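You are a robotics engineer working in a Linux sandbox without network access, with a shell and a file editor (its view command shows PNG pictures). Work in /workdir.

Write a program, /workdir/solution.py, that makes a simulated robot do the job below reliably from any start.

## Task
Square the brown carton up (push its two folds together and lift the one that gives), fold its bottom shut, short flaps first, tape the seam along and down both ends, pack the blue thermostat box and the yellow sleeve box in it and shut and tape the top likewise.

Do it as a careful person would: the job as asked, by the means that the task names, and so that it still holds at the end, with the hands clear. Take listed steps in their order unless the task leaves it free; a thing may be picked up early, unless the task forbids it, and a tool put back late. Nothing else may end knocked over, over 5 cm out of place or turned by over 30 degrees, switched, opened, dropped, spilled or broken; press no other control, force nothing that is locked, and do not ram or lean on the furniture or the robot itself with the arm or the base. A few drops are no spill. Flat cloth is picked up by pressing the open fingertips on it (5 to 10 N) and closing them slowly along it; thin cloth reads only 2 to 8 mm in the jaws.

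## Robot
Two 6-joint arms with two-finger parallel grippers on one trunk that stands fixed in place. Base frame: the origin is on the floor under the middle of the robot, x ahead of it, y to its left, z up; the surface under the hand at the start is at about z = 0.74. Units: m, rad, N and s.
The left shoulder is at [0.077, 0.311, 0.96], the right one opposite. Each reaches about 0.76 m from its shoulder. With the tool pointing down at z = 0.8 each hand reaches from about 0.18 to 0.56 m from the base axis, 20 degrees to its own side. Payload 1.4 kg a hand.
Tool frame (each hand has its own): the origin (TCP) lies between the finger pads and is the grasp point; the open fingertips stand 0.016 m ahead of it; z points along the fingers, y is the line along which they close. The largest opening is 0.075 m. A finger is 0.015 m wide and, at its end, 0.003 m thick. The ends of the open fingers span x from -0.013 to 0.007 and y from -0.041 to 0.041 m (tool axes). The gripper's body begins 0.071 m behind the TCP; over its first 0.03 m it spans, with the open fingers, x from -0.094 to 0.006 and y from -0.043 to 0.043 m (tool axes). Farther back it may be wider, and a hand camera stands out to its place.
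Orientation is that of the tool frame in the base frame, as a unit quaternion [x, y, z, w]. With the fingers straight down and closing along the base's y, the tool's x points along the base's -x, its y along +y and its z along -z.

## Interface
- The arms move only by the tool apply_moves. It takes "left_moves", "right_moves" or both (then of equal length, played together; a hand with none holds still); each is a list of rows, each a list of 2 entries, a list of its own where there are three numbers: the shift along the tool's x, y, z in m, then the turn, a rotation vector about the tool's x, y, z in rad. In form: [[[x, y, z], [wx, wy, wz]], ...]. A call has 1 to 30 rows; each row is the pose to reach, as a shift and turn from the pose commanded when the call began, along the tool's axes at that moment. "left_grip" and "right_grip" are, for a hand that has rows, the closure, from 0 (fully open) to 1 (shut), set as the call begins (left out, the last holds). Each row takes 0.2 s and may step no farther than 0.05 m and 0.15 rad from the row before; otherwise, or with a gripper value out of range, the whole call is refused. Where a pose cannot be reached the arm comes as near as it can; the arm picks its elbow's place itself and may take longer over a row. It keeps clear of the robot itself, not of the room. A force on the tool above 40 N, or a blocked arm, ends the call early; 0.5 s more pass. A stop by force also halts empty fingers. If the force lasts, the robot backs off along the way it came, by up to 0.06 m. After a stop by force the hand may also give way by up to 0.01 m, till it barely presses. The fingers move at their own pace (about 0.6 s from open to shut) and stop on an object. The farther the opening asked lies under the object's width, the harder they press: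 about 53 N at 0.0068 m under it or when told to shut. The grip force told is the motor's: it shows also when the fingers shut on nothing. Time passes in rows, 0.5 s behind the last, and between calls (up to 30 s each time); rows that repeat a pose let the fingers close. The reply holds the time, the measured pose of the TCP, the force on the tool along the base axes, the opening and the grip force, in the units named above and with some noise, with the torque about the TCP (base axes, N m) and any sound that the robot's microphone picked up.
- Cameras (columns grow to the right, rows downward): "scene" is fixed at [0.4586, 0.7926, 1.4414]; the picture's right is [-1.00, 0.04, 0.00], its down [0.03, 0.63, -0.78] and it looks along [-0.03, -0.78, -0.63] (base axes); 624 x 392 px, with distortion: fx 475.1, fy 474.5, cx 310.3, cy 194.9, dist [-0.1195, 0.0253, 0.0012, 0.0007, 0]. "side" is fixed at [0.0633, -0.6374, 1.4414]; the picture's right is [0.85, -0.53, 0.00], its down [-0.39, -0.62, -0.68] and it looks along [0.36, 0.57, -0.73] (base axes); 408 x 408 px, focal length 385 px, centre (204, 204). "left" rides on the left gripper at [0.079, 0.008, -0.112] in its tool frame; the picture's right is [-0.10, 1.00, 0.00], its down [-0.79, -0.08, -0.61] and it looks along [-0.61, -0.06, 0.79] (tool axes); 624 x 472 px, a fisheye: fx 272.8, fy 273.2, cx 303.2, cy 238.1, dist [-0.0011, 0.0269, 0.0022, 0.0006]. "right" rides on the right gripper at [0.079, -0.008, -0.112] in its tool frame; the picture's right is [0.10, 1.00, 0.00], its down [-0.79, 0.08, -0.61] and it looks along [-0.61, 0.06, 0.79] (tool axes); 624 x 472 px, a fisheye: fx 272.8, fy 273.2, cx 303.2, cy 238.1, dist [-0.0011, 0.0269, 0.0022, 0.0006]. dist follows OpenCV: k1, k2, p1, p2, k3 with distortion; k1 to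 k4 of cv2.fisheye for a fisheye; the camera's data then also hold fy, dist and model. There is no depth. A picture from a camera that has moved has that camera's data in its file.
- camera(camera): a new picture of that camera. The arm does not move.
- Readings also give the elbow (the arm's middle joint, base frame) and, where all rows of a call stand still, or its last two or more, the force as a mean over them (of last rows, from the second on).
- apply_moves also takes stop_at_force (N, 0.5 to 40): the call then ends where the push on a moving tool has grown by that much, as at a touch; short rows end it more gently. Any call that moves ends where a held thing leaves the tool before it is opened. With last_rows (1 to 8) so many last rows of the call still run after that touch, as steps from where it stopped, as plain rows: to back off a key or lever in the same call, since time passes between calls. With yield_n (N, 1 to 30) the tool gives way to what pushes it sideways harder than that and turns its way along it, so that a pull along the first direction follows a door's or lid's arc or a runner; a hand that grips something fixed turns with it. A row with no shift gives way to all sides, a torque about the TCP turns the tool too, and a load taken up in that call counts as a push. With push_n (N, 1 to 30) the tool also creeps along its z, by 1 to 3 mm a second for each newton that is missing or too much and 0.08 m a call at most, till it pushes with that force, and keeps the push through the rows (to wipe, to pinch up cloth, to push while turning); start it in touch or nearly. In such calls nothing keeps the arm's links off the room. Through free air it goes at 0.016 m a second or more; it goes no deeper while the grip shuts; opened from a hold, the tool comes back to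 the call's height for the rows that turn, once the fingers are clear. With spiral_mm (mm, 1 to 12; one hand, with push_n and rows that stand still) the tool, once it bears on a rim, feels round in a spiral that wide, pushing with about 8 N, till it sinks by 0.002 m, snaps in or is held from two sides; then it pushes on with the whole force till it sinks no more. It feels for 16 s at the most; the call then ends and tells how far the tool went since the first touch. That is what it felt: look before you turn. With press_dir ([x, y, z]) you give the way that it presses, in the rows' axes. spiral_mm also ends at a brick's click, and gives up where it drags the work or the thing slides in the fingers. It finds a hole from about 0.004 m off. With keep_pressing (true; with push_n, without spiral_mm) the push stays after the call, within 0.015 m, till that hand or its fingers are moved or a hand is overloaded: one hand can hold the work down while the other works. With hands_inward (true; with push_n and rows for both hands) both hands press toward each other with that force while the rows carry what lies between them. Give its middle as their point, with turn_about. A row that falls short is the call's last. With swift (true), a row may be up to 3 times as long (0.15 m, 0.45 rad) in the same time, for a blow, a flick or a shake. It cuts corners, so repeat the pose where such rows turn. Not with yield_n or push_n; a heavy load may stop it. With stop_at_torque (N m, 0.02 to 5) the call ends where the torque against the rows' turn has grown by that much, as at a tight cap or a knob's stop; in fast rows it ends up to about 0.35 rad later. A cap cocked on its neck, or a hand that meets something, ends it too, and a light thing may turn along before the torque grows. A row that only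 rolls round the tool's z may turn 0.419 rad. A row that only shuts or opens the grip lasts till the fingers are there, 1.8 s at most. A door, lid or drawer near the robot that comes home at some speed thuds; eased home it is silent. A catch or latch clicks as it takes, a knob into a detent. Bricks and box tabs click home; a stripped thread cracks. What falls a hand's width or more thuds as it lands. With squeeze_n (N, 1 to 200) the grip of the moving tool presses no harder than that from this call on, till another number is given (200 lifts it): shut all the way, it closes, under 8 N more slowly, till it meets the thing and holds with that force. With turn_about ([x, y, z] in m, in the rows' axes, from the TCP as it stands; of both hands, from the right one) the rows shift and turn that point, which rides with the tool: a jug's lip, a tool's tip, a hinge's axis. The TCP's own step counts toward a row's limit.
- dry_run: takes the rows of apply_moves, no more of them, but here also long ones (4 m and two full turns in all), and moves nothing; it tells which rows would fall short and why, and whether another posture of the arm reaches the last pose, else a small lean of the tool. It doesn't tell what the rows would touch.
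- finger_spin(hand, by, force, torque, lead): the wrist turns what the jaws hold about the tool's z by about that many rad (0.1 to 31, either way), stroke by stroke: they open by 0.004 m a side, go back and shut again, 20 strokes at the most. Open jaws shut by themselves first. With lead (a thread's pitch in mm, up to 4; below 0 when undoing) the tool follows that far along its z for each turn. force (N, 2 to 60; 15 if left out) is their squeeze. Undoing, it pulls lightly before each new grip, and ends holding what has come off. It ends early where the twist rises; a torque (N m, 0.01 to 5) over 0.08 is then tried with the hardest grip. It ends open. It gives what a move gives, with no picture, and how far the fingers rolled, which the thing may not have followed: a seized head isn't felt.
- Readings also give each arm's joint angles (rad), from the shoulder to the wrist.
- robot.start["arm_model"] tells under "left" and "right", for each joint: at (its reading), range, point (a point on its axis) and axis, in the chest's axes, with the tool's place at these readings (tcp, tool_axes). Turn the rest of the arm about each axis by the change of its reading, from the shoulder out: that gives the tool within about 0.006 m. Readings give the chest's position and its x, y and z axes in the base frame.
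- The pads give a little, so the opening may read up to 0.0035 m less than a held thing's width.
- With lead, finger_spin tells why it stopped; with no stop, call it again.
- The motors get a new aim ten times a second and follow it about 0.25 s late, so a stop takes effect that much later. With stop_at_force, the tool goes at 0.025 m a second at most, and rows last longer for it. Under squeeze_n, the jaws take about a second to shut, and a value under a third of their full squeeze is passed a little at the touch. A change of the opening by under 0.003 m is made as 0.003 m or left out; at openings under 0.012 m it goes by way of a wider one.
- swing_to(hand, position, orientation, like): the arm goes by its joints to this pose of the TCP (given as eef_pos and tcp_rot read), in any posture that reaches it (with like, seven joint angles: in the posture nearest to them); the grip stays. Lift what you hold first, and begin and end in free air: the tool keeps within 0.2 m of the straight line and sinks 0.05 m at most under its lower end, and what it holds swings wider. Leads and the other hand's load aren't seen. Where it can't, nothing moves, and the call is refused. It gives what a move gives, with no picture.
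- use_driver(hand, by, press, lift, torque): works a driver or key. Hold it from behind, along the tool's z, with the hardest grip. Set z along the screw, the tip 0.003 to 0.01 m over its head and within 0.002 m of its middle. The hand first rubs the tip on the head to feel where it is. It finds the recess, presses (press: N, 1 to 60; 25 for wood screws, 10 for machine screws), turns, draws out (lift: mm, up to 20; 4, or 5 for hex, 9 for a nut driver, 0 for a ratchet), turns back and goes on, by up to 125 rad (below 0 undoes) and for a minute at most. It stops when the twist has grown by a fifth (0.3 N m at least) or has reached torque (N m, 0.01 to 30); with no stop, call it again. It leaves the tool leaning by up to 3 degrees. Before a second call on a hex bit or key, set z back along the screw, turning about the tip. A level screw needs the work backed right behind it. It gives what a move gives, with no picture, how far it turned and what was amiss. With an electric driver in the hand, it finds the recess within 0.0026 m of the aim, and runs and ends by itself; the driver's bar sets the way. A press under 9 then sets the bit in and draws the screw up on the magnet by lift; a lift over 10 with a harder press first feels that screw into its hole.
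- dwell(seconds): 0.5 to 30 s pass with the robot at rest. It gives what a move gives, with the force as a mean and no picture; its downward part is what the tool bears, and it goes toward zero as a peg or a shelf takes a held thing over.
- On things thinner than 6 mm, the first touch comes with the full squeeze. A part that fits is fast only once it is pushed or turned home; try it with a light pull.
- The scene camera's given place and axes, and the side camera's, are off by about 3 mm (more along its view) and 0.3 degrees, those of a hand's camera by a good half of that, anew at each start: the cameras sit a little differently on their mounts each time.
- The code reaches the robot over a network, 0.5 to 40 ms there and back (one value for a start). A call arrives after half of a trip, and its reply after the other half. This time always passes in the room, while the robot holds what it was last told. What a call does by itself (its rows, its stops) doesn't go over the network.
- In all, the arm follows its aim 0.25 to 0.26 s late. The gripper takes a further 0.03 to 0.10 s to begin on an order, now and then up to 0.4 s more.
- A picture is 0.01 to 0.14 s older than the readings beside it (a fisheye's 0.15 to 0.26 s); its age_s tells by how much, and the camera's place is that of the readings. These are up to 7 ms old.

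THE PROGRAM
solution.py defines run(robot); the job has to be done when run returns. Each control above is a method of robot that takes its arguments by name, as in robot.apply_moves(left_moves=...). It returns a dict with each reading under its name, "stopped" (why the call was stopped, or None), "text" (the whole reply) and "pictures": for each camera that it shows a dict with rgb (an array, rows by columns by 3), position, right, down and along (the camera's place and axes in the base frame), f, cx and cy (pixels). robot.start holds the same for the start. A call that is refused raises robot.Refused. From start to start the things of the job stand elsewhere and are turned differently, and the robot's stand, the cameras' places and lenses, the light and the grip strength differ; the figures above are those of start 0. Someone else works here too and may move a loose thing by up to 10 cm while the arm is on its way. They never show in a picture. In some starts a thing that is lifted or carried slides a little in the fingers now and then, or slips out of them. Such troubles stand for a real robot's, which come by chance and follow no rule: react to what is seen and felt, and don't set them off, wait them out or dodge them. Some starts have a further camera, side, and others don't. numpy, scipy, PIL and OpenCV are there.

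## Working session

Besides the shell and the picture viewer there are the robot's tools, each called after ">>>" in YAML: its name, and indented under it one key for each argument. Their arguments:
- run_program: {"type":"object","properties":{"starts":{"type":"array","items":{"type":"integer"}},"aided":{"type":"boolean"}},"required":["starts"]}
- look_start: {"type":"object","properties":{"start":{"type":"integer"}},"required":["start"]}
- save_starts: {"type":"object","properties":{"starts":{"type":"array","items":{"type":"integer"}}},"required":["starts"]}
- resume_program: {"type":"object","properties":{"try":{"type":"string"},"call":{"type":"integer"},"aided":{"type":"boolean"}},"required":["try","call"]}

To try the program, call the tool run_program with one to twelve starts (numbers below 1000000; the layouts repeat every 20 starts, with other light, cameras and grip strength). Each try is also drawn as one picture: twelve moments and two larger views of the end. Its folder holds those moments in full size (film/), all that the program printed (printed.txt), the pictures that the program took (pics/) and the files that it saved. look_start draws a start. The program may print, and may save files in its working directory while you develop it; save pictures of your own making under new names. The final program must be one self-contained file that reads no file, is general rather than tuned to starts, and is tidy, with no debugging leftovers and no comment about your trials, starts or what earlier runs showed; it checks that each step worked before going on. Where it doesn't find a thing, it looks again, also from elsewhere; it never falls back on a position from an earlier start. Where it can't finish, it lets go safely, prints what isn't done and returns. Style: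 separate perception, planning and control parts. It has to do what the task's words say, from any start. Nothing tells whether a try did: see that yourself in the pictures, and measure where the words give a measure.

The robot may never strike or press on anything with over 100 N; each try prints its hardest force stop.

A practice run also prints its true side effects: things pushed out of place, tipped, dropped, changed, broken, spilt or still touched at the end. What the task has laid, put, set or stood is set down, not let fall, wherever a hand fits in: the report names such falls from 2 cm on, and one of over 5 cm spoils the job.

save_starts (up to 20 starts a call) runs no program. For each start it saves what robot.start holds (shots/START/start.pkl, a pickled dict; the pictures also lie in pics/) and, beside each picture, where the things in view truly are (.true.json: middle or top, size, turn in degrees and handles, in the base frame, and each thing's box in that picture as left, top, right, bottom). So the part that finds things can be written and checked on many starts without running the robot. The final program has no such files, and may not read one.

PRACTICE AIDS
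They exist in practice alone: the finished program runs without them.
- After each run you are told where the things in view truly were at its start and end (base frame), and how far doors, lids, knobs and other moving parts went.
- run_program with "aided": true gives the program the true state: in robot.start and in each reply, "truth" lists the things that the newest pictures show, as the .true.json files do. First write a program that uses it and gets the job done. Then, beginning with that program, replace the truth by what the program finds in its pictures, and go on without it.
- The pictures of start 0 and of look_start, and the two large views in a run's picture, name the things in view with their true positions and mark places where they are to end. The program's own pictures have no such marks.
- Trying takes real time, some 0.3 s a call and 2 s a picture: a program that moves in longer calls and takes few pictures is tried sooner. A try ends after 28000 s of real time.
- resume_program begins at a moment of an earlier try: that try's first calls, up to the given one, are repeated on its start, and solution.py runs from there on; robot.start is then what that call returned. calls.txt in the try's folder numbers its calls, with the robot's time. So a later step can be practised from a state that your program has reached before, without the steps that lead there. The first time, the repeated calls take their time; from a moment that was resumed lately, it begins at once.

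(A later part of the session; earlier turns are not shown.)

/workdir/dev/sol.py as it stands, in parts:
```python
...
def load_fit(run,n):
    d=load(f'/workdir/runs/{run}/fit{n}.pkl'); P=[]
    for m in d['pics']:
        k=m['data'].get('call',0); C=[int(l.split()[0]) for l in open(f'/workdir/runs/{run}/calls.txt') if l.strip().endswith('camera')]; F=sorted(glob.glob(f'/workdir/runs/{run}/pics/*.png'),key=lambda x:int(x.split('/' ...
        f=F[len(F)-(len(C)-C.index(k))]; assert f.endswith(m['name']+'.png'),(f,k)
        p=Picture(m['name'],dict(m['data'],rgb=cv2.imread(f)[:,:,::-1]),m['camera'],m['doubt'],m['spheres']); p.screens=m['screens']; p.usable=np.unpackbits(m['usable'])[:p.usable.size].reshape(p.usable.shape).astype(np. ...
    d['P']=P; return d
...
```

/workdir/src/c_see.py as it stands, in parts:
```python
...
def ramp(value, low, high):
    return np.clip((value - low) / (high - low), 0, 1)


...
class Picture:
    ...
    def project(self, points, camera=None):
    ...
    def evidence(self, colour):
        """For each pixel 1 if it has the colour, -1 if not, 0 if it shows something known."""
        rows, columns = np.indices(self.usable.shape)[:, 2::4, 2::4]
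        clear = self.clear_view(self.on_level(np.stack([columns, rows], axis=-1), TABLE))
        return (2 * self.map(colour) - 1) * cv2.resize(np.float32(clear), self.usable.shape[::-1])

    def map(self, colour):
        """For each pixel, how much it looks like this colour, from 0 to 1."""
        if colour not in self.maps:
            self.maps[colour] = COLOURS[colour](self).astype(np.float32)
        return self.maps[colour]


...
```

>>> run_program:
  starts: [3017,3019,3023]
  aided: true

```text
start 3017: the program ran to its end; ended at 237 s after 146 calls; force stops 0; side effects: none; picture: runs/097_start3017/film.png
truly, at the start (base frame, m): brown carton middle [0.445, -0.255, 0.742], turned -90.0 degrees; blue thermostat box middle [0.609, -0.119, 0.76], turned -86.0 degrees; brown carton inside top [0.4, -0.255, 0.818], turned -90.0 degrees; yellow sleeve box middle [0.482, 0.125, 0.76], turned -111.0 degrees; brown carton left bottom flap middle [0.36, -0.225, 0.748], turned to 0.0 degrees (shut 90.0, open 0.0); brown carton front bottom flap middle [0.356, -0.255, 0.742], turned to 0.0 degrees (shut 90.0, open 0.0); brown carton left wall middle [0.445, -0.225, 0.748], turned to 2.0 degrees (shut 90.0, open 0.0); brown carton back bottom flap middle [0.356, -0.405, 0.751], turned to 0.0 degrees (shut 90.0, open 0.0); brown carton back wall middle [0.445, -0.405, 0.751], turned to 178.0 degrees (shut 90.0, open 0.0); brown carton left top flap middle [0.53, -0.225, 0.748], turned to 0.0 degrees (shut 90.0, open 0.0); brown carton front top flap middle [0.534, -0.255, 0.742], turned to 0.0 degrees (shut 90.0, open 0.0); brown carton back top flap middle [0.534, -0.405, 0.751], turned to 0.0 degrees (shut 90.0, open 0.0)
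truly, at the end (base frame, m): brown carton middle [0.467, -0.112, 0.742], turned -113.0 degrees; blue thermostat box middle [0.33, 0.204, 0.76], turned 0.0 degrees; brown carton inside top [0.426, -0.095, 0.818], turned -113.0 degrees; yellow sleeve box middle [0.497, 0.199, 0.76], turned -180.0 degrees; brown carton left wall middle [0.496, -0.041, 0.813], turned to 66.2 degrees (shut 90.0, open 0.0); brown carton right wall middle [0.414, -0.238, 0.812], turned to 66.2 degrees (shut 90.0, open 0.0); brown carton left bottom flap middle [0.418, -0.009, 0.813], turned to -0.0 degrees (shut 90.0, open 0.0); brown carton right bottom flap middle [0.336, -0.205, 0.811], turned to 0.1 degrees (shut 90.0, open 0.0); brown carton right top flap middle [0.492, -0.271, 0.811], turned to 0.0 degrees (shut 90.0, open 0.0); brown carton back wall middle [0.443, -0.168, 0.883], turned to 113.8 degrees (shut 90.0, open 0.0); brown carton left top flap middle [0.575, -0.074, 0.813], turned to 0.0 degrees (shut 90.0, open 0.0); brown carton back bottom flap middle [0.362, -0.133, 0.883], turned to 0.0 degrees (shut 90.0, open 0.0); brown carton back top flap middle [0.525, -0.202, 0.883], turned to 0.0 degrees (shut 90.0, open 0.0); brown carton front bottom flap middle [0.385, -0.078, 0.742], turned to 0.8 degrees (shut 90.0, open 0.0); brown carton front top flap middle [0.549, -0.146, 0.742], turned to 0.1 degrees (shut 90.0, open 0.0); red tape gun middle [0.484, -0.691, 0.769], turned 10.0 degrees
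truly, parts that move: brown carton left bottom flap turns from 90 (shut) to 0 (open) degrees: 0 at the start, 0 to 0 on the way, -0 at the end; brown carton front bottom flap turns from 90 (shut) to 0 (open) degrees: 0 at the start, 0 to 0.9 on the way, 0.8 at the end; brown carton left wall turns from 90 (shut) to 0 (open) degrees: 2 at the start, 2 to 135 on the way, 66.2 at the end; brown carton back bottom flap turns from 90 (shut) to 0 (open) degrees: 0 at the start, 0 to 0 on the way, 0 at the end; brown carton back wall turns from 90 (shut) to 0 (open) degrees: 178 at the start, 45 to 178 on the way, 113.8 at the end; brown carton left top flap turns from 90 (shut) to 0 (open) degrees: 0 at the start, 0 to 0 on the way, 0 at the end; brown carton front top flap turns from 90 (shut) to 0 (open) degrees: 0 at the start, 0 to 0.1 on the way, 0.1 at the end; brown carton back top flap turns from 90 (shut) to 0 (open) degrees: 0 at the start, 0 to 0 on the way, 0 at the end

start 3019: the program ran to its end; ended at 193 s after 128 calls; force stops 0; side effects: none; picture: runs/097_start3019/film.png
truly, at the start (base frame, m): brown carton middle [0.4, -0.152, 0.742], turned -87.0 degrees; blue thermostat box middle [0.406, 0.105, 0.76], turned -89.0 degrees; brown carton inside top [0.356, -0.154, 0.818], turned -87.0 degrees; yellow sleeve box middle [0.52, 0.207, 0.76], turned -124.0 degrees; brown carton front bottom flap middle [0.312, -0.157, 0.742], turned to 0.0 degrees (shut 90.0, open 0.0); brown carton left bottom flap middle [0.314, -0.127, 0.748], turned to 0.0 degrees (shut 90.0, open 0.0); brown carton left wall middle [0.399, -0.122, 0.748], turned to 2.0 degrees (shut 90.0, open 0.0); brown carton back bottom flap middle [0.32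, -0.306, 0.751], turned to 0.0 degrees (shut 90.0, open 0.0); brown carton back wall middle [0.408, -0.302, 0.751], turned to 178.0 degrees (shut 90.0, open 0.0); brown carton front top flap middle [0.489, -0.147, 0.742], turned to 0.0 degrees (shut 90.0, open 0.0); brown carton left top flap middle [0.484, -0.118, 0.748], turned to 0.0 degrees (shut 90.0, open 0.0); brown carton back top flap middle [0.497, -0.297, 0.751], turned to 0.0 degrees (shut 90.0, open 0.0); red tape gun middle [0.515, -0.572, 0.769], turned 17.0 degrees; leaflet middle [0.773, -0.123, 0.873], turned -98.0 degrees
truly, at the end (base frame, m): brown carton middle [0.449, -0.091, 0.742], turned -107.0 degrees; blue thermostat box middle [0.335, 0.203, 0.76], turned 0.0 degrees; brown carton inside top [0.406, -0.078, 0.818], turned -107.0 degrees; yellow sleeve box middle [0.493, 0.204, 0.76], turned 180.0 degrees; brown carton right wall middle [0.41, -0.222, 0.812], turned to 66.4 degrees (shut 90.0, open 0.0); brown carton left wall middle [0.471, -0.018, 0.813], turned to 66.4 degrees (shut 90.0, open 0.0); brown carton right bottom flap middle [0.328, -0.197, 0.812], turned to 0.0 degrees (shut 90.0, open 0.0); brown carton left bottom flap middle [0.39, 0.007, 0.813], turned to 0.0 degrees (shut 90.0, open 0.0); brown carton right top flap middle [0.491, -0.246, 0.812], turned to 0.0 degrees (shut 90.0, open 0.0); brown carton back wall middle [0.432, -0.148, 0.883], turned to 113.6 degrees (shut 90.0, open 0.0); brown carton left top flap middle [0.553, -0.042, 0.813], turned to 0.0 degrees (shut 90.0, open 0.0); brown carton back bottom flap middle [0.347, -0.123, 0.883], turned to 0.0 degrees (shut 90.0, open 0.0); brown carton back top flap middle [0.517, -0.174, 0.883], turned to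 0.0 degrees (shut 90.0, open 0.0); brown carton front bottom flap middle [0.364, -0.065, 0.742], turned to 0.8 degrees (shut 90.0, open 0.0); brown carton front top flap middle [0.534, -0.117, 0.742], turned to 0.0 degrees (shut 90.0, open 0.0); red tape gun middle [0.515, -0.572, 0.769], turned 17.0 degrees
truly, parts that move: brown carton front bottom flap turns from 90 (shut) to 0 (open) degrees: 0 at the start, 0 to 0.9 on the way, 0.8 at the end; brown carton left bottom flap turns from 90 (shut) to 0 (open) degrees: 0 at the start, 0 to 0 on the way, 0 at the end; brown carton left wall turns from 90 (shut) to 0 (open) degrees: 2 at the start, 2 to 132.9 on the way, 66.4 at the end; brown carton back bottom flap turns from 90 (shut) to 0 (open) degrees: 0 at the start, 0 to 0 on the way, 0 at the end; brown carton back wall turns from 90 (shut) to 0 (open) degrees: 178 at the start, 47.1 to 178 on the way, 113.6 at the end; brown carton front top flap turns from 90 (shut) to 0 (open) degrees: 0 at the start, 0 to 0 on the way, 0 at the end; brown carton left top flap turns from 90 (shut) to 0 (open) degrees: 0 at the start, 0 to 0 on the way, 0 at the end; brown carton back top flap turns from 90 (shut) to 0 (open) degrees: 0 at the start, 0 to 0 on the way, 0 at the end

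start 3023: the program ran to its end; ended at 261 s after 198 calls; force stops 0; side effects: none; picture: runs/097_start3023/film.png
truly, at the start (base frame, m): brown carton middle [0.402, -0.27, 0.742], turned -87.0 degrees; blue thermostat box middle [0.558, -0.058, 0.76], turned -14.0 degrees; brown carton inside top [0.358, -0.273, 0.818], turned -87.0 degrees; yellow sleeve box middle [0.393, -0.032, 0.76], turned 112.0 degrees; brown carton back bottom flap middle [0.322, -0.425, 0.751], turned to 0.0 degrees (shut 90.0, open 0.0); brown carton front bottom flap middle [0.314, -0.275, 0.742], turned to 0.0 degrees (shut 90.0, open 0.0); brown carton left bottom flap middle [0.316, -0.245, 0.748], turned to 0.0 degrees (shut 90.0, open 0.0); brown carton back wall middle [0.411, -0.42, 0.751], turned to 178.0 degrees (shut 90.0, open 0.0); brown carton left wall middle [0.401, -0.24, 0.748], turned to 2.0 degrees (shut 90.0, open 0.0); brown carton back top flap middle [0.5, -0.415, 0.751], turned to 0.0 degrees (shut 90.0, open 0.0); brown carton front top flap middle [0.491, -0.265, 0.742], turned to 0.0 degrees (shut 90.0, open 0.0); brown carton left top flap middle [0.486, -0.235, 0.748], turned to 0.0 degrees (shut 90.0, open 0.0)
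truly, at the end (base frame, m): brown carton middle [0.457, -0.078, 0.742], turned -105.0 degrees; blue thermostat box middle [0.489, 0.207, 0.76], turned 0.0 degrees; brown carton inside top [0.414, -0.066, 0.818], turned -105.0 degrees; yellow sleeve box middle [0.335, 0.208, 0.76], turned -180.0 degrees; brown carton right wall middle [0.42, -0.213, 0.81], turned to 64.2 degrees (shut 90.0, open 0.0); brown carton left wall middle [0.476, -0.007, 0.812], turned to 64.2 degrees (shut 90.0, open 0.0); brown carton left bottom flap middle [0.394, 0.016, 0.812], turned to 0.0 degrees (shut 90.0, open 0.0); brown carton right bottom flap middle [0.338, -0.19, 0.81], turned to -0.0 degrees (shut 90.0, open 0.0); brown carton back wall middle [0.44, -0.141, 0.881], turned to 115.8 degrees (shut 90.0, open 0.0); brown carton right top flap middle [0.502, -0.235, 0.81], turned to -0.0 degrees (shut 90.0, open 0.0); brown carton left top flap middle [0.558, -0.029, 0.812], turned to 0.0 degrees (shut 90.0, open 0.0); brown carton back bottom flap middle [0.354, -0.118, 0.881], turned to 0.0 degrees (shut 90.0, open 0.0); brown carton back top flap middle [0.525, -0.164, 0.881], turned to 0.0 degrees (shut 90.0, open 0.0); brown carton front bottom flap middle [0.371, -0.055, 0.742], turned to 0.5 degrees (shut 90.0, open 0.0); brown carton front top flap middle [0.542, -0.102, 0.742], turned to 0.2 degrees (shut 90.0, open 0.0); leaflet middle [0.781, -0.445, 0.873], turned -88.0 degrees
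truly, parts that move: brown carton back bottom flap turns from 90 (shut) to 0 (open) degrees: 0 at the start, 0 to 0 on the way, 0 at the end; brown carton front bottom flap turns from 90 (shut) to 0 (open) degrees: 0 at the start, 0 to 0.5 on the way, 0.5 at the end; brown carton left bottom flap turns from 90 (shut) to 0 (open) degrees: 0 at the start, 0 to 0 on the way, 0 at the end; brown carton back wall turns from 90 (shut) to 0 (open) degrees: 178 at the start, 50.7 to 178 on the way, 115.8 at the end; brown carton left wall turns from 90 (shut) to 0 (open) degrees: 2 at the start, 2 to 129.3 on the way, 64.2 at the end; brown carton back top flap turns from 90 (shut) to 0 (open) degrees: 0 at the start, 0 to 0 on the way, 0 at the end; brown carton front top flap turns from 90 (shut) to 0 (open) degrees: 0 at the start, 0 to 0.2 on the way, 0.2 at the end; brown carton left top flap turns from 90 (shut) to 0 (open) degrees: 0 at the start, 0 to 0 on the way, 0 at the end
```

```bash
cd /workdir && grep -vE '^ \[|TEXT' runs/097_start3023/log.txt | cut -c1-200 | sed -n 1,60p; cat src/g_steps.py
```

```text
== step 0 survey at call 0 t=0 real=0
leaflet 0.692 -0.455 1.157 [0.624 0.84 ]
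== step 1 calibrate at call 2 t=0 real=1
# [5] fit1 carton q=1.00 sc39/39 si46/46 x=0.411 y=-0.349 yaw=3 sd5.8  n[ 6 -5  0] f[ 4 -4  0] l[ 5 -5  0] | 
# [17] fit2 carton q=0.99 sc39/39 si47/47 ri94/95 ri89/92 ri91/93 ri78/78 ri87/88 sc39/39 x=0.406 y=-0.347 yaw=3 sd2.6  n[ 0 -2  0] f[-1 -2  0] l[ 0 -2  0] | 
cal right [-0.037  0.074 -0.058 -1.064 -1.1    3.054] [-1.041 -6.505  4.635] [-0.439  0.255 -0.424 -0.043 -0.011  0.013]
# [20] fit3 carton q=1.00 sc39/39 si35/35 x=0.411 y=-0.349 yaw=3 sd5.8  n[ 5 -4  0] f[ 4 -4  0] l[ 5 -4  0] | 
# [32] fit4 carton q=1.00 sc39/39 si36/36 le71/72 le86/86 le78/79 le71/71 le67/67 sc16/16 x=0.406 y=-0.347 yaw=3 sd0.5  n[ 1 -2  0] f[-1 -2  0] l[ 0 -2  0] | 
cal left [-0.177 -0.31   0.002 -0.761 -0.492 -2.781] [-1.896 -1.609  0.88 ] [-0.429 -0.054  0.246 -0.114  0.045  0.06 ]
== step 2 find_things at call 32 t=54 real=38
leaflet 0.691 -0.455 1.111 [0.157 0.234 0.617 0.817]
# [38] fit5 blue t q=0.87 le27/30 ri0/0 sc11/11 si1/4 x=0.560 y=-0.065 yaw=-16 sd4.0 err [ 2. -7.  0.] yaw -1.7 tilt 0
# [38] fit6 yellow q=0.00 le0/0 ri0/0 sc0/0 si0/0 x=0.000 y=0.000 yaw=0 sd20.0 err [-393.   32.    0.] yaw 68.0 tilt 0
# [40] fit7 yellow q=0.70 sc3/4 si4/6 x=0.398 y=-0.026 yaw=-69 sd9.8 err [5. 6. 0.] yaw -0.8 tilt 0
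# [42] fit8 yellow q=0.70 sc3/4 si4/6 x=0.398 y=-0.026 yaw=-69 sd9.8 err [5. 6. 0.] yaw -1.2 tilt 0
# [44] fit9 yellow q=0.70 sc3/4 si4/6 x=0.398 y=-0.026 yaw=-69 sd9.8 err [5. 6. 0.] yaw -1.2 tilt 0
!! retry the yellow sleeve box is not to be seen
leaflet 0.691 -0.455 0.844 [0.187 0.267 0.609 0.811]
# [53] fit10 blue t q=0.91 le29/30 ri0/0 sc12/12 si1/4 x=0.561 y=-0.063 yaw=-16 sd4.0 err [ 3. -5.  0.] yaw -1.7 tilt 0
# [53] fit11 yellow q=0.00 le0/0 ri0/0 sc0/0 si0/0 x=0.000 y=0.000 yaw=0 sd20.0 err [-393.   32.    0.] yaw 68.0 tilt 0
# [55] fit12 yellow q=0.70 sc3/4 si4/6 x=0.398 y=-0.026 yaw=-69 sd9.8 err [5. 6. 0.] yaw -0.8 tilt 0
# [57] fit13 yellow q=0.70 sc3/4 si4/6 x=0.398 y=-0.026 yaw=-69 sd9.8 err [5. 6. 0.] yaw -1.0 tilt 0
# [59] fit14 yellow q=0.70 sc3/4 si4/6 x=0.398 y=-0.026 yaw=-69 sd9.8 err [5. 6. 0.] yaw -0.7 tilt 0
!! retry the yellow sleeve box is not to be seen
leaflet 0.692 -0.455 1.225 [0.184 0.247 0.622 0.816]
# [68] fit15 blue t q=0.87 le27/30 ri0/0 sc12/12 si1/4 x=0.561 y=-0.063 yaw=-15 sd4.0 err [ 3. -5.  0.] yaw -1.4 tilt 0
# [68] fit16 yellow q=0.00 le0/0 ri0/0 sc0/0 si0/0 x=0.000 y=0.000 yaw=0 sd20.0 err [-393.   32.    0.] yaw 68.0 tilt 0
# [70] fit17 yellow q=0.70 sc3/4 si4/6 x=0.398 y=-0.027 yaw=-70 sd9.9 err [5. 5. 0.] yaw -2.0 tilt 0
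# [72] fit18 yellow q=0.70 sc3/4 si4/6 x=0.398 y=-0.026 yaw=-70 sd9.9 err [5. 6. 0.] yaw -1.7 tilt 0
# [74] fit19 yellow q=0.70 sc3/4 si4/6 x=0.398 y=-0.027 yaw=-69 sd9.8 err [5. 5. 0.] yaw -1.4 tilt 0
!! retry the yellow sleeve box is not to be seen
leaflet 0.691 -0.456 1.159 [0.195 0.255 0.62  0.818]
# [83] fit20 blue t q=0.91 le29/30 ri0/0 sc12/12 si1/4 x=0.562 y=-0.063 yaw=-16 sd4.0 err [ 4. -5.  0.] yaw -1.8 tilt 0
# [83] fit21 yellow q=0.00 le0/0 ri0/0 sc0/0 si0/0 x=0.000 y=0.000 yaw=0 sd20.0 err [-393.   32.    0.] yaw 68.0 tilt 0
# [85] fit22 yellow q=0.70 sc3/4 si4/6 x=0.398 y=-0.026 yaw=-69 sd9.8 err [5. 6. 0.] yaw -1.2 tilt 0
# [87] fit23 yellow q=0.70 sc3/4 si4/6 x=0.398 y=-0.026 yaw=-69 sd9.8 err [5. 6. 0.] yaw -1.5 tilt 0
# [89] fit24 yellow q=0.70 sc3/4 si4/6 x=0.398 y=-0.027 yaw=-69 sd9.8 err [5. 5. 0.] yaw -1.4 tilt 0
!! retry the yellow sleeve box is not to be seen
leaflet 0.691 -0.455 1.244 [0.182 0.236 0.619 0.817]
# [98] fit25 blue t q=0.91 le29/30 ri0/0 sc12/12 si1/4 x=0.561 y=-0.064 yaw=-16 sd4.0 err [ 3. -6.  0.] yaw -2.2 tilt 0
# [98] fit26 yellow q=0.00 le0/0 ri0/0 sc0/0 si0/0 x=0.284 y=-0.087 yaw=35 sd20.0 err [-109.  -55.    0.] yaw -76.7 tilt 0
# [102] fit27 yellow q=0.77 le26/36 sc11/11 si4/6 x=0.394 y=-0.036 yaw=112 sd3.1 err [ 1. -4.  0.] yaw 0.4 tilt 0
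# [102] fit28 tape g q=0.97 le12/12 ri45/47 sc6/6 si10/10 x=0.502 y=-0.716 yaw=0 sd3.3 err [ 1. -0.  0.] yaw 1.0 tilt 0 handle [ 2. -0.  0.]
== step 3 clear_the_table at call 102 t=121 real=97
choose move the yellow sleeve box  0.015
choose move the yellow sleeve box  0.015
# [105] fit29 yellow q=0.96 sc7/9 le66/67 x=0.393 y=-0.034 yaw=112 sd2.5 err [ 0. -2.  0.] yaw -0.0 tilt 0
choose move the yellow sleeve box  0.015
# [110] fit30 yellow q=1.00 le39/39 x=-0.002 y=0.001 z=0.032 yaw=0 pitch=-0 sd1.1 err [-0. -0. -3.] yaw -0.9 tilt 0
# [116] fit31 yellow q=0.52 sc12/13 le30/68 x=0.333 y=0.206 yaw=179 sd2.5 err [-2. -2.  0.] yaw -0.9 tilt 0
# [120] fit32 yellow q=0.42 le16/41 sc0/0 si6/11 x=0.325 y=0.199 yaw=169 sd3.3 err [-10.  -9.   0.] yaw -10.9 tilt 0
# [127] fit33 yellow q=0.49 le11/42 le11/40 ri38/38 sc0/2 si1/3 x=0.332 y=0.207 yaw=180 sd2.0 err [-3. -1.  0.] yaw -0.2 tilt 0
# [133] fit34 yellow q=0.61 le12/42 le11/40 ri38/38 le31/56 ri44/48 sc0/0 si9/13 x=0.332 y=0.208 yaw=180 sd1.4 err [-3.  0.  0.] yaw -0.0 tilt 0
choose move the blue thermostat box  0.015
choose move the blue thermostat box  0.015
# [137] fit35 blue t q=1.00 sc13/13 le60/60 x=0.559 y=-0.058 yaw=-14 sd2.4 err [ 1. -0.  0.] yaw -0.5 tilt 0
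choose move the blue thermostat box  0.015
# [142] fit36 blue t q=0.98 le50/51 x=-0.009 y=0.001 z=0.042 yaw=180 pitch=-29 sd1.2 err [ 2. -1. -2.] yaw -0.2 tilt 1
# [148] fit37 blue t q=0.94 sc7/10 le44/44 x=0.487 y=0.206 yaw=-0 sd3.5 err [-2. -1.  0.] yaw -0.4 tilt 0
== step 4 slide_into_place at call 148 t=196 real=157


# ---------------------------------------------------------------------------------------------
# Steps: getting ready
# ---------------------------------------------------------------------------------------------

def survey(cell):
    """Finds the carton and the leaflet from the fixed cameras, with the arms aside if need be."""
    for attempt in range(3):
        pictures = cell.eyes.take(*cell.eyes.fixed, *HANDS[:2 * attempt])
        carton, scores = search(FLAT, pictures, turn=60)
        if scores.max() > 0.7:
            break
        if attempt == 0:
            cell.rest(*HANDS)
        else:
            cell.travel("right", Pose([0.3, -0.3, 1.05], ry(-25) @ DOWN))
    else:
        raise Trouble("the carton is not to be seen")
    cell.things["carton"] = carton
    find_leaflet(cell, pictures)


def find_leaflet(cell, pictures):
    cell.screen(pictures, "leaflet")
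    leaflet, scores = search(Leaflet(), pictures, turn=45)
    if scores.max() > 0.55:
        cell.things["leaflet"] = leaflet
        log("leaflet", leaflet.x, leaflet.y, leaflet.yaw, scores) #dev


def calibrate(cell):
    """Learns how each arm truly stands, by looking at the flat carton in several postures."""
    body, eyes, doubts = cell.body, cell.eyes, Thing.doubts
    for hand in ("right", "left"):
        cell.rest(OTHER[hand])
        pictures = eyes.take(*eyes.fixed)
        carton = cell.measure([cell.things["carton"]], pictures)
        if hand == "right" or (carton and carton.moved_from(cell.things["carton"]) > 0.015):
            cell.things["carton"], doubts = carton or cell.things["carton"], Thing.doubts
        carton = cell.things["carton"]
        postures, _ = viewpoints(cell.room(hand), eyes.mounts[hand], carton.pose.p,
                                 far=0.45 if hand == "left" else 0.36, steepness=32)
        for q in spread_out(postures, body.q[hand], 5):
            cell.travel(hand, q)
            pictures += eyes.take(hand)
            pictures[-1].doubt = (0.0012, 0.2)
        pictures += eyes.take("scene")
        cell.screen(pictures, "carton")
        fit = Calibration(hand, carton, doubts, pictures)
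        log_fit(fit); log("cal", hand, fit.arm.offsets / DEG, (fit.arm.base - IDEAL[hand].base) * 1e3, fit.arm.mount_error * [1e3, 1e3, 1e3, 1, 1, 1]) #dev
        if fit.quality < 0.7 or (fit.match < 0.4 * fit.seen - 5).any():
            raise Trouble("the pictures of the carton do not agree")
        body.arms[hand], cell.things["carton"] = fit.arm, fit.thing
        doubts = {"x": 0.0005, "y": 0.0005, "yaw": 0.15}


def find_things(cell):
    """Finds the boxes and the tape gun. The calibrated cameras look where the fixed ones point."""
    cell.rest("right")
    pictures = cell.view("left", [0.46, 0.05, TABLE], [0.33, 0.15, 1.1], near=0.33, far=0.45)
    pictures += cell.view("right", [0.44, -0.6, TABLE], [0.33, -0.55, 1.05], near=0.3, far=0.42)
    pictures += cell.eyes.take(*cell.eyes.fixed)
    find_leaflet(cell, pictures)
    wanted = [(Box(name=name, colour=colour), 90) for name, colour in BOXES.items()]
    for thing, turn in wanted + [(Gun(), 180)]:
        cell.screen(pictures, thing.name)
        thing = search(thing, pictures, turn=turn)[0]
        hand = "left" if thing.y > -0.2 else "right"
        cell.things[thing.name] = (cell.measure([thing], pictures)
                                   or cell.seek([thing], (hand,), 0.4, turn))
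    cell.unknown = []


# ---------------------------------------------------------------------------------------------
# Steps: taking, putting and moving loose things
# ---------------------------------------------------------------------------------------------

def close_on(cell, hand, name, grasp):
    """Shuts the hand on a thing, at this pose in the thing's frame. Returns whether it has it."""
    body, thing = cell.body, cell.things[name]
    body.grip([hand], 1, thing.squeeze, rows=7)
    if abs(body.opening[hand] - thing.thickness) > 0.006:
        body.grip([hand], 0.1)
        return False
    held = cell.held[hand] = cell.things.pop(name).but(origin=Pose(), tumbled=False).at(grasp.inv())
    body.carried[hand] = [(held.weight, held.base @ held.centre)]
    cell.taken_from[hand] = thing.base
    cell.homes.setdefault(name, thing.base)
    return True


def take(cell, hand, name, plan, *arguments):
    """Grasps a box or the gun as the plan says. Returns the plan's details."""
    thing, (grasp, details) = cell.approach(name, plan_taking, hand, plan, *arguments, grip=0)
    pose = thing.base @ grasp
    cell.body.move(step=0.018, rest=2, warily=True, **{hand: [hover(pose, 0.005), pose]})
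    if not close_on(cell, hand, name, grasp):
        cell.body.move(rest=2, **{hand: [hover(pose, 0.005), hover(pose)]})
        cell.alternatives += thing.fallen()
        raise Trouble(f"the {name} is not between the fingers")
    return details


def lift(cell, hand, height):
    pose = cell.taken_from[hand].raised(height) @ cell.held[hand].base.inv()
    cell.body.move(step=0.012, rest=1, **{hand: [pose]})


def holds(cell, hand):
    return abs(cell.body.opening[hand] - cell.held[hand].thickness) < 0.01


def feel_and_look(cell, hand):
    """Checks that the hand still holds its thing, and measures how it sits in the fingers.
    Returns whether that is about as it was taken."""
    held, (picture,) = cell.held[hand], cell.eyes.take(hand)
    if not holds(cell, hand):
        raise Trouble(f"the {held.name} has slipped out of the fingers")
    tool = cell.body.arms[hand].tool(picture.joints)
    picture.doubt = (0.001, 0.15)
    fit = Fit(held.but(origin=tool), held.play, [picture], (40, 24, 12, 6, 4))
    log_fit(fit) #dev
    steady = fit.quality > 0.68 and abs(fit.thing.pitch - held.pitch) < 13
    if steady:
        cell.held[hand] = fit.thing.but(origin=Pose())
    return steady


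def held_steady(cell, hand):
    """The thing in the hand. One that has slid far has to be put down and taken anew."""
    if not feel_and_look(cell, hand):
        raise Trouble(f"the {cell.held[hand].name} has slid in the fingers")
    return cell.held[hand]


def let_go(cell, hand, closure=0.0):
    """Opens the hand; its thing is then taken to lie under it."""
    body, held = cell.body, cell.held[hand]
    thing = held.but(origin=Thing.origin).at(body.pose(hand) @ held.base)
    cell.things[held.name] = thing.but(z=0.0, pitch=0.0, roll=0.0)
    cell.held[hand], body.carried[hand] = None, []
    body.grip([hand], closure)
    return cell.things[held.name]


def set_down(cell, hand, place):
    """Lowers the thing in the hand from just above a place, and lets go."""
    body = cell.body
    feel_and_look(cell, hand)
    pose = place @ cell.held[hand].base.inv()
    body.move(step=0.008, rest=2, **{hand: [pose.raised(0.012), pose]})
    body.carried[hand] = []
    body.move(step=0.006, **{hand: [pose]})
    name = let_go(cell, hand).name
    body.move(step=0.02, rest=2, **{hand: [hover(pose, 0.005), hover(pose)]})
    cell.look(name, (hand,))


def put(cell, hand, place):
    cell.travel(hand, place.raised(0.035) @ cell.held[hand].base.inv())
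    set_down(cell, hand, place)


def move_thing(cell, hand, name, spots):
    place = take(cell, hand, name, plan_move, spots)
    lift(cell, hand, 0.035)
    put(cell, hand, place)


def lay_flat(cell, hand, name):
    way = take(cell, hand, name, plan_laying_flat)
    cell.body.move(step=0.008, turn=4, rest=2, **{hand: way[:-1]})
    cell.alternatives += let_go(cell, hand).fallen()
    cell.body.move(step=0.008, rest=2, **{hand: [way[-1], way[-1].raised(0.03)]})
    cell.look(name, (hand,))


def rake(cell, name):
    """Draws a thing that is too far away to be grasped nearer, with a fingertip."""
    thing, ways = cell.approach(name, plan_raking)
    cell.homes.setdefault(name, thing.base)
    cell.body.move(step=0.012, rest=2, **ways)
    cell.look(name, tuple(ways))


def advance(cell, things, *goals):
    """Does the best that can be done to bring one of the things nearer to where it is wanted. Each
    goal is a hand with the spots where it may put a thing."""
    for (hand, spots), thing in product(goals, things):
        if thing.on_side and possible(plan_laying_flat, cell, thing, hand):
            return lay_flat(cell, hand, thing.name)
        if not thing.on_side and possible(plan_move, cell, thing, hand, spots):
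            return move_thing(cell, hand, thing.name, spots)
    return rake(cell, max(things, key=lambda thing: thing.x).name)


def clear_the_table(cell):
    """Lines the boxes up on the left, out of the way. The right hand passes on a far one."""
    for _ in range(8):
        boxes = [cell.things[name] for name in BOXES if name in cell.things]
        waiting = sorted((box for box in boxes if not in_slot(box)), key=lambda box: -box.y)
        if not waiting:
            return
        advance(cell, waiting, ("left", SLOTS), ("right", HANDOVERS))
        cell.rest("right")
    raise Trouble("the boxes do not stay where they are put")
```

```bash
cd /workdir && sed -n '/^class Cell/,$p' src/f_control.py; cat src/y_run.py; cat dev/sp dev/sol.py
```

```text
class Cell:
    """The robot and what it knows of the table: moves that keep clear, looks that keep track."""

    def __init__(self, robot):
        self.body = Body(robot)
        self.eyes = Eyes(robot, self.body)
        self.things, self.alternatives, self.unknown = {}, [], [UNKNOWN]
        self.held, self.taken_from, self.homes = dict.fromkeys(HANDS), {}, {}
        self.engaged, self.lost, self.packed = set(), {}, []

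    # Moving

    def obstacles(self, *ignored):
        return [block for name, thing in self.things.items() if name not in ignored
                for block in thing.solids()]

    def room(self, hand, ignored=(), opening=None, held=None, alone=False):
        body, held = self.body, held or self.held[hand]
        spheres = [hand_spheres(body.opening[hand] if opening is None else opening)]
        if held:
            spheres += [block.spheres() for block in held.but(origin=Pose()).solids()]
        other = None if alone else (self.room(OTHER[hand], alone=True), body.q[OTHER[hand]])
        blocks = self.unknown + self.obstacles(*ignored)
        return Room(body.arms[hand], np.vstack(spheres), blocks, other)

    def rooms(self, *ignored, opening=0.0):
        """For planning: each arm's room without the other arm."""
        return {hand: self.room(hand, ignored, opening, alone=True) for hand in HANDS}

    def barred(self, hand, q):
        """Whether the other arm is in the way of these joint angles."""
        room = self.room(hand)
        return room.gap_to(q, *room.other) < WANTED_GAP

    def travel(self, hand, goal, grip=None):
        """Takes a hand to a pose, or to joint angles, by a clear way."""
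        body = self.body
        q = body.arms[hand].reach(goal) if isinstance(goal, Pose) else goal
        if self.barred(hand, q):
            self.rest(OTHER[hand])
        room = self.room(hand, opening=None if grip is None else OPEN * (1 - grip))
        body.follow(hand, find_route(room, body.q[hand], q), grip)

    def take_up(self, stances, grip):
        """Takes the hands to their poses, first the one whose way is free."""
        arms = self.body.arms
        for hand in sorted(stances, key=lambda h: self.barred(h, arms[h].joints(stances[h]))):
            self.travel(hand, stances[hand], grip)

    def rest(self, *hands):
        for hand in hands:
            if self.free(hand) and self.body.pose(hand).apart(RESTS[hand])[0] > 0.02:
                q = self.body.arms[hand].joints(RESTS[hand])
                self.body.follow(hand, find_route(self.room(hand), self.body.q[hand], q))

    def free(self, hand):
        return not self.held[hand] and hand not in self.engaged

    def go_to_view(self, hand, target, towards, **limits):
        """Takes the hand's camera near a place, to where it has the target in view."""
        q, places = viewpoints(self.room(hand), self.eyes.mounts[hand], np.array(target), **limits)
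        cost = (np.linalg.norm(places - towards, axis=1)
                + 0.03 * np.linalg.norm(q - self.body.q[hand], axis=1))
        self.travel(hand, q[np.argmin(cost)])

    # Looking

    def view(self, hand, target, towards, **limits):
        self.go_to_view(hand, target, towards, **limits)
        return self.eyes.take(hand)

    def screen(self, pictures, name):
        """Tells the pictures what may hide the named thing."""
        blocks = self.obstacles(name)
        for hand, held in self.held.items():
            if held:
                blocks += held.but(origin=self.body.pose(hand)).solids()
        for picture in pictures:
            picture.screens = [block.grown(0.006) for block in blocks]

    def measure(self, guesses, pictures, distance=0.14, turn=40):
        """Fits the best of some guesses at a thing, from where they are or else from wherever they
        are found near there. Returns nothing unless the pictures show it well."""
        self.screen(pictures, guesses[0].name)
        fits = [Fit(guess, guess.doubts, pictures) for guess in guesses]
        if max(fit.quality for fit in fits) < 0.8:
            fits += [Fit(search(guess, pictures, distance, turn)[0], guess.doubts, pictures)
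                     for guess in guesses]
        fit = max(fits, key=lambda f: f.match.sum() * f.quality)
        log_fit(fit) #dev
        vague = max(fit.errors["x"], fit.errors["y"], 0.002 * fit.errors["yaw"]) > 0.006
        return None if vague or fit.quality < 0.55 else fit.thing

    def expect(self, carton, *others):
        """Notes what the carton is about to become. The next look also tries what it was."""
        self.alternatives = [self.things["carton"], *others]
        self.things["carton"] = carton

    def look(self, name, hands=HANDS):
        """Brings a thing up to date. If need be, the hands go where they see it better."""
        guesses = [self.things[name]] + [t for t in self.alternatives if t.name == name]
        found = self.measure(guesses, self.eyes.take("scene", *hands))
        self.things[name] = found or self.seek(guesses, hands)
        self.alternatives = [t for t in self.alternatives if t.name != name]
        return self.things[name]

    def seek(self, guesses, hands=HANDS, distance=0.14, turn=40):
        """Looks for a thing from several sides until it is found."""
        middle = np.mean([block.pose.p for block in guesses[0].blocks()], axis=0)
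        pictures = []
        for round_, azimuth in enumerate((100, 160, 60)):
            for hand in list(filter(self.free, hands)) or filter(self.free, HANDS):
                place = middle + 0.3 * heading(SIDE[hand] * azimuth, -50)
                with suppress(Trouble):
                    pictures += self.view(hand, middle, place, far=0.5)
            found = self.measure(guesses, pictures + self.eyes.take(*self.eyes.fixed),
                                 distance * (1 + round_), min(turn * (1 + round_ / 2), 180))
            if found:
                return found
            hands = HANDS
        raise Trouble(f"the {guesses[0].name} is not to be seen")

    def approach(self, name, plan, *arguments, grip=1, eyes=None):
        """Takes the hands near a thing and looks at it from there, over again until it is where it
        was expected. plan(cell, thing, *arguments) gives the hands' stances and the details of what
        they are to do. Returns the thing and these details."""
        stances, details = plan(self, self.things[name], *arguments)
        for _ in range(4):
            expected = self.things[name]
            self.take_up(stances, grip)
            thing = self.look(name, eyes or tuple(stances))
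            stances, details = plan(self, thing, *arguments)
            if thing.moved_from(expected) < 0.02:
                self.take_up({hand: stance for hand, stance in stances.items()
                              if not self.body.pose(hand).near(stance, 0.03, 16)}, grip)
                return thing, details
        raise Trouble(f"the {name} does not stay in its place")


# ---------------------------------------------------------------------------------------------
# The job: its order, and what is done when a step fails
# ---------------------------------------------------------------------------------------------

def back_off(cell, hand):
    """Draws a hand back, as far as may be along its fingers, until it is clear of everything."""
    body = cell.body
    if hand in cell.engaged and body.opening[hand] > 0.0012:
        with suppress(Trouble):
            release_card(cell, hand)
    cell.engaged.discard(hand)
    room, bare_room = cell.room(hand), cell.room(hand)
    bare_room.blocks = []
    for _ in range(8):
        if room.gap(body.q[hand]) > 0.012:
            return
        pose = body.pose(hand)
        ways = [pose.backed(0.035).raised(0.005), pose.backed(0.02).raised(0.02), pose.raised(0.03)]
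        if cell.held[hand] and cell.held[hand].name == "tape gun":
            ways.reverse()
        body.move(step=0.012, **{hand: [choose(
            ways, lambda way: ease({hand: bare_room}, {hand: [way]}), "draw back", 0.008, -1)]})


def free_hands(cell):
    """Breaks off what the hands are doing. They let the carton go and set down what they hold."""
    cell.body.adrift.update(HANDS)
    for hand in HANDS:
        if cell.held[hand] and not holds(cell, hand):
            cell.lost[cell.held[hand].name] = hand
            let_go(cell, hand, 0.5)
    for hand in HANDS:
        with suppress(Stopped):
            cell.body.relax(hand)
    for hand in HANDS[::-1]:
        with suppress(Trouble):
            back_off(cell, hand)
    for hand in HANDS:
        if cell.held[hand] and cell.taken_from[hand].p[2] > TABLE + CARD:
            cell.taken_from[hand] = on_table(*SLOTS[0])
        if cell.held[hand]:
            put(cell, hand, cell.taken_from[hand])


def find_lost(cell, name, hand):
    thing, found = cell.things[name], None
    cell.unknown = [UNKNOWN]
    if name in BOXES and cell.things["carton"].upright:
        go_over_carton(cell, 0.12)
        found = find_inside(cell, thing)
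    cell.things[name] = found or cell.seek(thing.fallen(), (hand,), 0.2, 180)
    cell.unknown = []


def recover(cell):
    """Frees the hands and finds out how things stand. If they were at work on the carton, they keep
    off all of the space that it may fill until it has been seen again."""
    cartons = [thing for thing in cell.alternatives if thing.name == "carton"]
    touched = bool(cell.engaged or cartons)
    if touched:
        cell.expect(cell.things["carton"].sprung(), *cell.alternatives)
        cell.unknown = [carton.hull() for carton in cartons + [cell.things["carton"]]]
    free_hands(cell)
    if touched:
        cell.rest(*HANDS)
        cell.look("carton")
        cell.unknown = []
    for name in list(cell.lost):
        find_lost(cell, name, cell.lost[name])
        del cell.lost[name]


def clear_hands(cell):
    cell.rest(*HANDS)


JOB = {"finding the things": [survey, calibrate, find_things],
       "squaring the carton up": [clear_the_table, slide_into_place, square_up, stand_bottom_up],
       "folding the bottom shut": [crease_short_flaps, fold_flaps],
       "taping the bottom": [tape_seam],
       "packing the boxes": [turn_over, pack],
       "folding the top shut": [crease_short_flaps, fold_flaps],
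       "taping the top": [tape_seam],
       "putting the tape gun back": [put_gun_back],
       "taking the hands clear": [clear_hands]}
ATTEMPTS = 6


def do_step(cell, step):
    for attempt in range(ATTEMPTS):
        try:
            if attempt:
                recover(cell)
            return step(cell)
        except Trouble as trouble:
            log('!! retry', trouble) #dev
            if attempt == ATTEMPTS - 1:
                raise


def lay_down_here(cell):
    """Sets what could not be taken to its place down right under the hand."""
    for hand in filter(cell.held.get, HANDS):
        base = cell.body.pose(hand) @ cell.held[hand].base
        set_down(cell, hand, on_table(*base.p[:2], base.yaw))


def give_up(cell):
    """Leaves the table as safe and tidy as it still can be."""
    for step in (free_hands, lay_down_here, recover, put_gun_back, free_hands, clear_hands):
        with suppress(Exception):
            step(cell)


def run(robot):
    cell, to_do = Cell(robot), list(JOB)
    try:
        while to_do:
            for step in JOB[to_do[0]]:
                do_step(cell, step)
            del to_do[0]
    except Exception as error:
        print(f"Stopped: {error}. Not done: {', '.join(to_do)}.")
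        give_up(cell)
#!/bin/bash
rm -f /workdir/v/a.png; ( echo "exec(open('/workdir/dev/sol.py').read())"; cat ) > /tmp/s2.py; OMP_NUM_THREADS=1 python3 /tmp/s2.py "$@"
# loads the built solution for offline use:  exec(open('/workdir/dev/sol.py').read())
import os,pickle,glob,json,time
os.makedirs('/tmp/w',exist_ok=True); os.chdir('/tmp/w')
exec(compile(open('/workdir/solution.py').read(),'/workdir/solution.py','exec'))
_s=open('/workdir/dev/lib.py').read(); exec(_s[_s.index('def rq('):])
def log(*a): print(*a)
def load(f): return _U(open(f,'rb')).load()
def load_fit(run,n):
    d=load(f'/workdir/runs/{run}/fit{n}.pkl'); P=[]
    for m in d['pics']:
        k=m['data'].get('call',0); C=[int(l.split()[0]) for l in open(f'/workdir/runs/{run}/calls.txt') if l.strip().endswith('camera')]; F=sorted(glob.glob(f'/workdir/runs/{run}/pics/*.png'),key=lambda x:int(x.split('/')[-1].split('_')[0]))
        f=F[len(F)-(len(C)-C.index(k))]; assert f.endswith(m['name']+'.png'),(f,k)
        p=Picture(m['name'],dict(m['data'],rgb=cv2.imread(f)[:,:,::-1]),m['camera'],m['doubt'],m['spheres']); p.screens=m['screens']; p.usable=np.unpackbits(m['usable'])[:p.usable.size].reshape(p.usable.shape).astype(np.float32); P.append(p)
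    d['P']=P; return d
def show_fits(items,cols=3,scale=.8,only=None):
    ims=[]
    for run,n in items:
        d=load_fit(run,n)
        ims+=[label(draw(p,d['thing'].blocks(),c,scale,mask=False),f"{run[:3]}/{run.split('start')[1]} fit{n} {p.name}") for p,c in zip(d['P'],d['cameras']) if not only or p.name in only]
    sheet(ims,cols)

def why(rooms, ways):
    B=[]
    for h,way in ways.items():
        r=rooms[h]; q=np.array([r.arm.joints(p) for p in way]); M=np.minimum(q-JOINT_LOW,JOINT_HIGH-q); i,j=np.unravel_index(M.argmin(),M.shape)
        C,R=r.arm.spheres(q,r.tool_spheres); B.append((C,R)); o=f'{h}: margin {M.min():.2f} (pose {i} joint {j})'
        G={'shelf':SHELF.distance(C)-R,'table':C[...,2]-TABLE+.025-R}
        Ci,Ri=r.true_and_reckoned(q)[1]; G['mastI']=MAST_ZONE.distance(Ci)-Ri; G['shelfI']=SHELF.distance(Ci)-Ri
        if r.blocks: G['blocks']=np.min([b.distance(C) for b in r.blocks],axis=0)-R
        for n,g in G.items(): i,j=np.unravel_index(g.argmin(),g.shape); o+=f' {n} {g.min():.3f} (p{i} s{j})'
        print(o)
    if len(B)==2:
        (a,ra),(b,rb)=B; d=np.linalg.norm(a[:,:,None]-b[:,None],axis=-1)-ra[:,None]-rb; print('arms %.3f'%d.min(),np.unravel_index(d.argmin(),d.shape))

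def tape_why(cell,carton):
    held = Gun(origin=Pose()).at(WORKING_GRASP.inv())
    rooms = {"left": cell.room("left", ["carton"], 0.0, alone=True), "right": cell.room("right", ["carton"], 0.022, held, alone=True)}
    first = roller_way(carton, held, [WAITING, ONTO_FIRST_END[0], FIRST_HALF[-2]])
    last = roller_way(carton, held, [*SECOND_HALF[:2], SECOND_HALF[4], SECOND_HALF[-1], *CUTTING, *LEAVING])
    left = [holding(carton, 0.075)] + [holding(carton, 0)] * 2 + [keeping(carton, 0)] * len(last)
    why(rooms, {"left": left, "right": first + last})
    q={h:np.array([rooms[h].arm.joints(p) for p in w]) for h,w in {"left": left, "right": first + last}.items()}
    print('  between',rooms['left'].gap_to(q['left'],rooms['right'],q['right']))
def pic(run,k):
    C=[int(l.split()[0]) for l in open(f'/workdir/runs/{run}/calls.txt') if l.strip().endswith('camera')]; F=sorted(glob.glob(f'/workdir/runs/{run}/pics/*.png'),key=lambda x:int(x.split('/')[-1].split('_')[0]))
    return F[len(F)-(len(C)-C.index(k))]
```

```bash
cd /workdir && sed -n '/^class Thing/,/^class Gun/p' src/b_things.py | head -120; ls runs/097_start3023/pics | grep png | sed -n 18,34p | tr '\n' ' '
```

```text
class Thing:
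    """Something on the table or, with the tool's pose as its origin, in a hand.

    Its measures are attributes; but() gives a changed copy. blocks() are the parts that have its
    colour, solids() all that an arm could run into. 'doubts' tells which measures may have changed
    since it was last seen, and by about how much; 'play' tells the same while it is in a hand.
    """

    origin = Pose(Z * TABLE)
    x = y = z = yaw = pitch = roll = 0.0
    doubts = {"x": 0.02, "y": 0.02, "yaw": 8}

    def __init__(self, **measures):
        self.__dict__.update(measures)

    def but(self, **measures):
        return type(self)(**{**self.__dict__, **measures})

    @property
    def base(self):
        turn = rz(self.yaw) @ ry(self.pitch) @ rx(self.roll)
        return self.origin @ Pose([self.x, self.y, self.z], turn)

    def at(self, pose):
        """A copy with its base at this pose."""
        local = self.origin.inv() @ pose
        angles = Rotation.from_matrix(local.R).as_euler("ZYX", degrees=True)
        return self.but(**dict(zip(("x", "y", "z", "yaw", "pitch", "roll"), [*local.p, *angles])))

    def moved_from(self, other):
        """How far it lies from another estimate; a degree counts as 2 mm."""
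        distance, angle = self.base.apart(other.base)
        return distance + 0.002 * angle

    def fallen(self):
        """The ways in which it may lie after a fall."""
        return [self]

    def solids(self):
        return self.blocks()

    def probes(self):
        """Points in its base frame, and whether they show its colour (1) or not (-1)."""
        blocks = self.blocks()
        areas = np.array([np.sort(block.half)[1:].prod() for block in blocks])
        rng = np.random.default_rng(0)
        points = [block.pose @ (block.half * 0.95 * np.sin(rng.uniform(-1.6, 1.6, (count, 3))))
                  for block, count in zip(blocks, np.ceil(70 * areas / areas.sum()).astype(int))]
        points = self.base.inv() @ np.vstack(points)
        return points, np.ones(len(points))


BOXES = {"blue thermostat box": "blue", "yellow sleeve box": "yellow"}
BOX_SIZE = np.array([0.135, 0.054, 0.04])


class Box(Thing):
    """One of the boxes to pack, with x along it. After a fall it may lie propped on something."""

    on_side = tumbled = False
    squeeze, weight, centre = 24, 2.0, Z * BOX_SIZE[2] / 2
    play = {"x": 0.012, "y": 0.002, "z": 0.008, "yaw": 2, "pitch": 10}

    @property
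    def size(self):
        return BOX_SIZE[[0, 2, 1]] if self.on_side else BOX_SIZE

    @property
    def thickness(self):
        return self.size[1]

    def fallen(self):
        return [self.but(on_side=on_side, tumbled=True) for on_side in (False, True)]

    def blocks(self):
        return [Block(self.base @ Pose(Z * self.size[2] / 2), self.size)]

    def solids(self):
        above = Block(self.base @ Pose(Z * self.size[2] * 1.5), self.size)
        return self.blocks() + [above] * self.tumbled

    def grasps(self, tilts=(0, -15, 15, -30, 30, -45, -55), shifts=(0, -0.025, 0.025)):
        """The tool's poses across it, the plainest first."""
        styles = sorted(product((0, 180), tilts, shifts),
                        key=lambda style: abs(style[1]) + 1300 * abs(style[2]))
        return [Pose(R=rz(turn)) @ Pose([shift, 0, self.size[2] - 0.011], ry(tilt) @ DOWN)
                for turn, tilt, shift in styles]

    def tipping_edges(self):
        """The y of the edges over which it can be laid flat."""
        return self.thickness / 2, -self.thickness / 2


HANDLE, HANDLE_SIZE = np.array([-0.0888, -0.017, 0.029]), np.array([0.13, 0.0215, 0.032])
ROLL = np.array([0.0353, 0.0093, 0.029])
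ROLLER = np.array([0.1415, -0.05, 0.029])
HUB_RADIUS = 0.0365


class Gun(Thing):
029_left.png 032_left.png 034_left.png 038_left.png 039_scene.png 041_left.png 044_right.png 045_scene.png 046_side.png 047_scene.png 048_side.png 049_scene.png 050_side.png 051_scene.png 052_side.png 058_left.png 061_right.png 
```

```bash
cd /workdir && dev/sp <<'EOF'
ims=[]
for n,k in ((6,0),(27,0),(31,1),(32,0)):
    d=load_fit('097_start3023',n); p=d['P'][k]
    t=d['truth']['yellow sleeve box']; uv=p.project(np.array(t['centre'])).astype(int); r=90
    sl=np.s_[max(uv[1]-r,0):max(uv[1]-r,0)+2*r, uv[0]-r:uv[0]+r]
    raw=ramp(p.warm, 0.18, 0.45) * ramp(p.green / np.maximum(p.warm, 0.3), 0.2, 0.27)
    g=lambda a: np.repeat((np.clip(a,0,1)*255).astype(np.uint8)[...,None],3,2)
    row=[p.data['rgb'][sl][...,::-1], g(p.warm[sl]), g(p.green[sl]*3), g(raw[sl]), g(p.map('yellow')[sl]), g(p.evidence('yellow')[sl]*.5+.5)]
    ims.append(np.hstack([cv2.resize(np.ascontiguousarray(i),(260,260),interpolation=cv2.INTER_NEAREST) for i in row]))
    m=p.warm[sl]>.2
    print(n,p.name,np.percentile(p.warm[sl][m],[10,50,90]),np.percentile(p.green[sl][m],[10,50,90]),np.median(p.rgb[sl][m],axis=0),np.median(p.rgb[sl][~m],axis=0))
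cv2.imwrite('/workdir/v/a.png',np.vstack(ims))
EOF
```

```text
6 left [0.313 0.366 0.451] [0.054 0.093 0.156] [253.974 210.881 153.953] [240.689 224.329 211.309]
27 left [0.236 0.428 0.837] [0.046 0.068 0.292] [249.154 194.489 140.732] [209.797 194.611 183.744]
31 left [0.241 0.46  0.79 ] [0.126 0.24  0.335] [253.571 232.851 134.925] [223.796 207.37  194.971]
32 left [0.221 0.335 0.705] [0.066 0.157 0.244] [204.754 173.98  115.583] [229.648 213.466 198.516]
```

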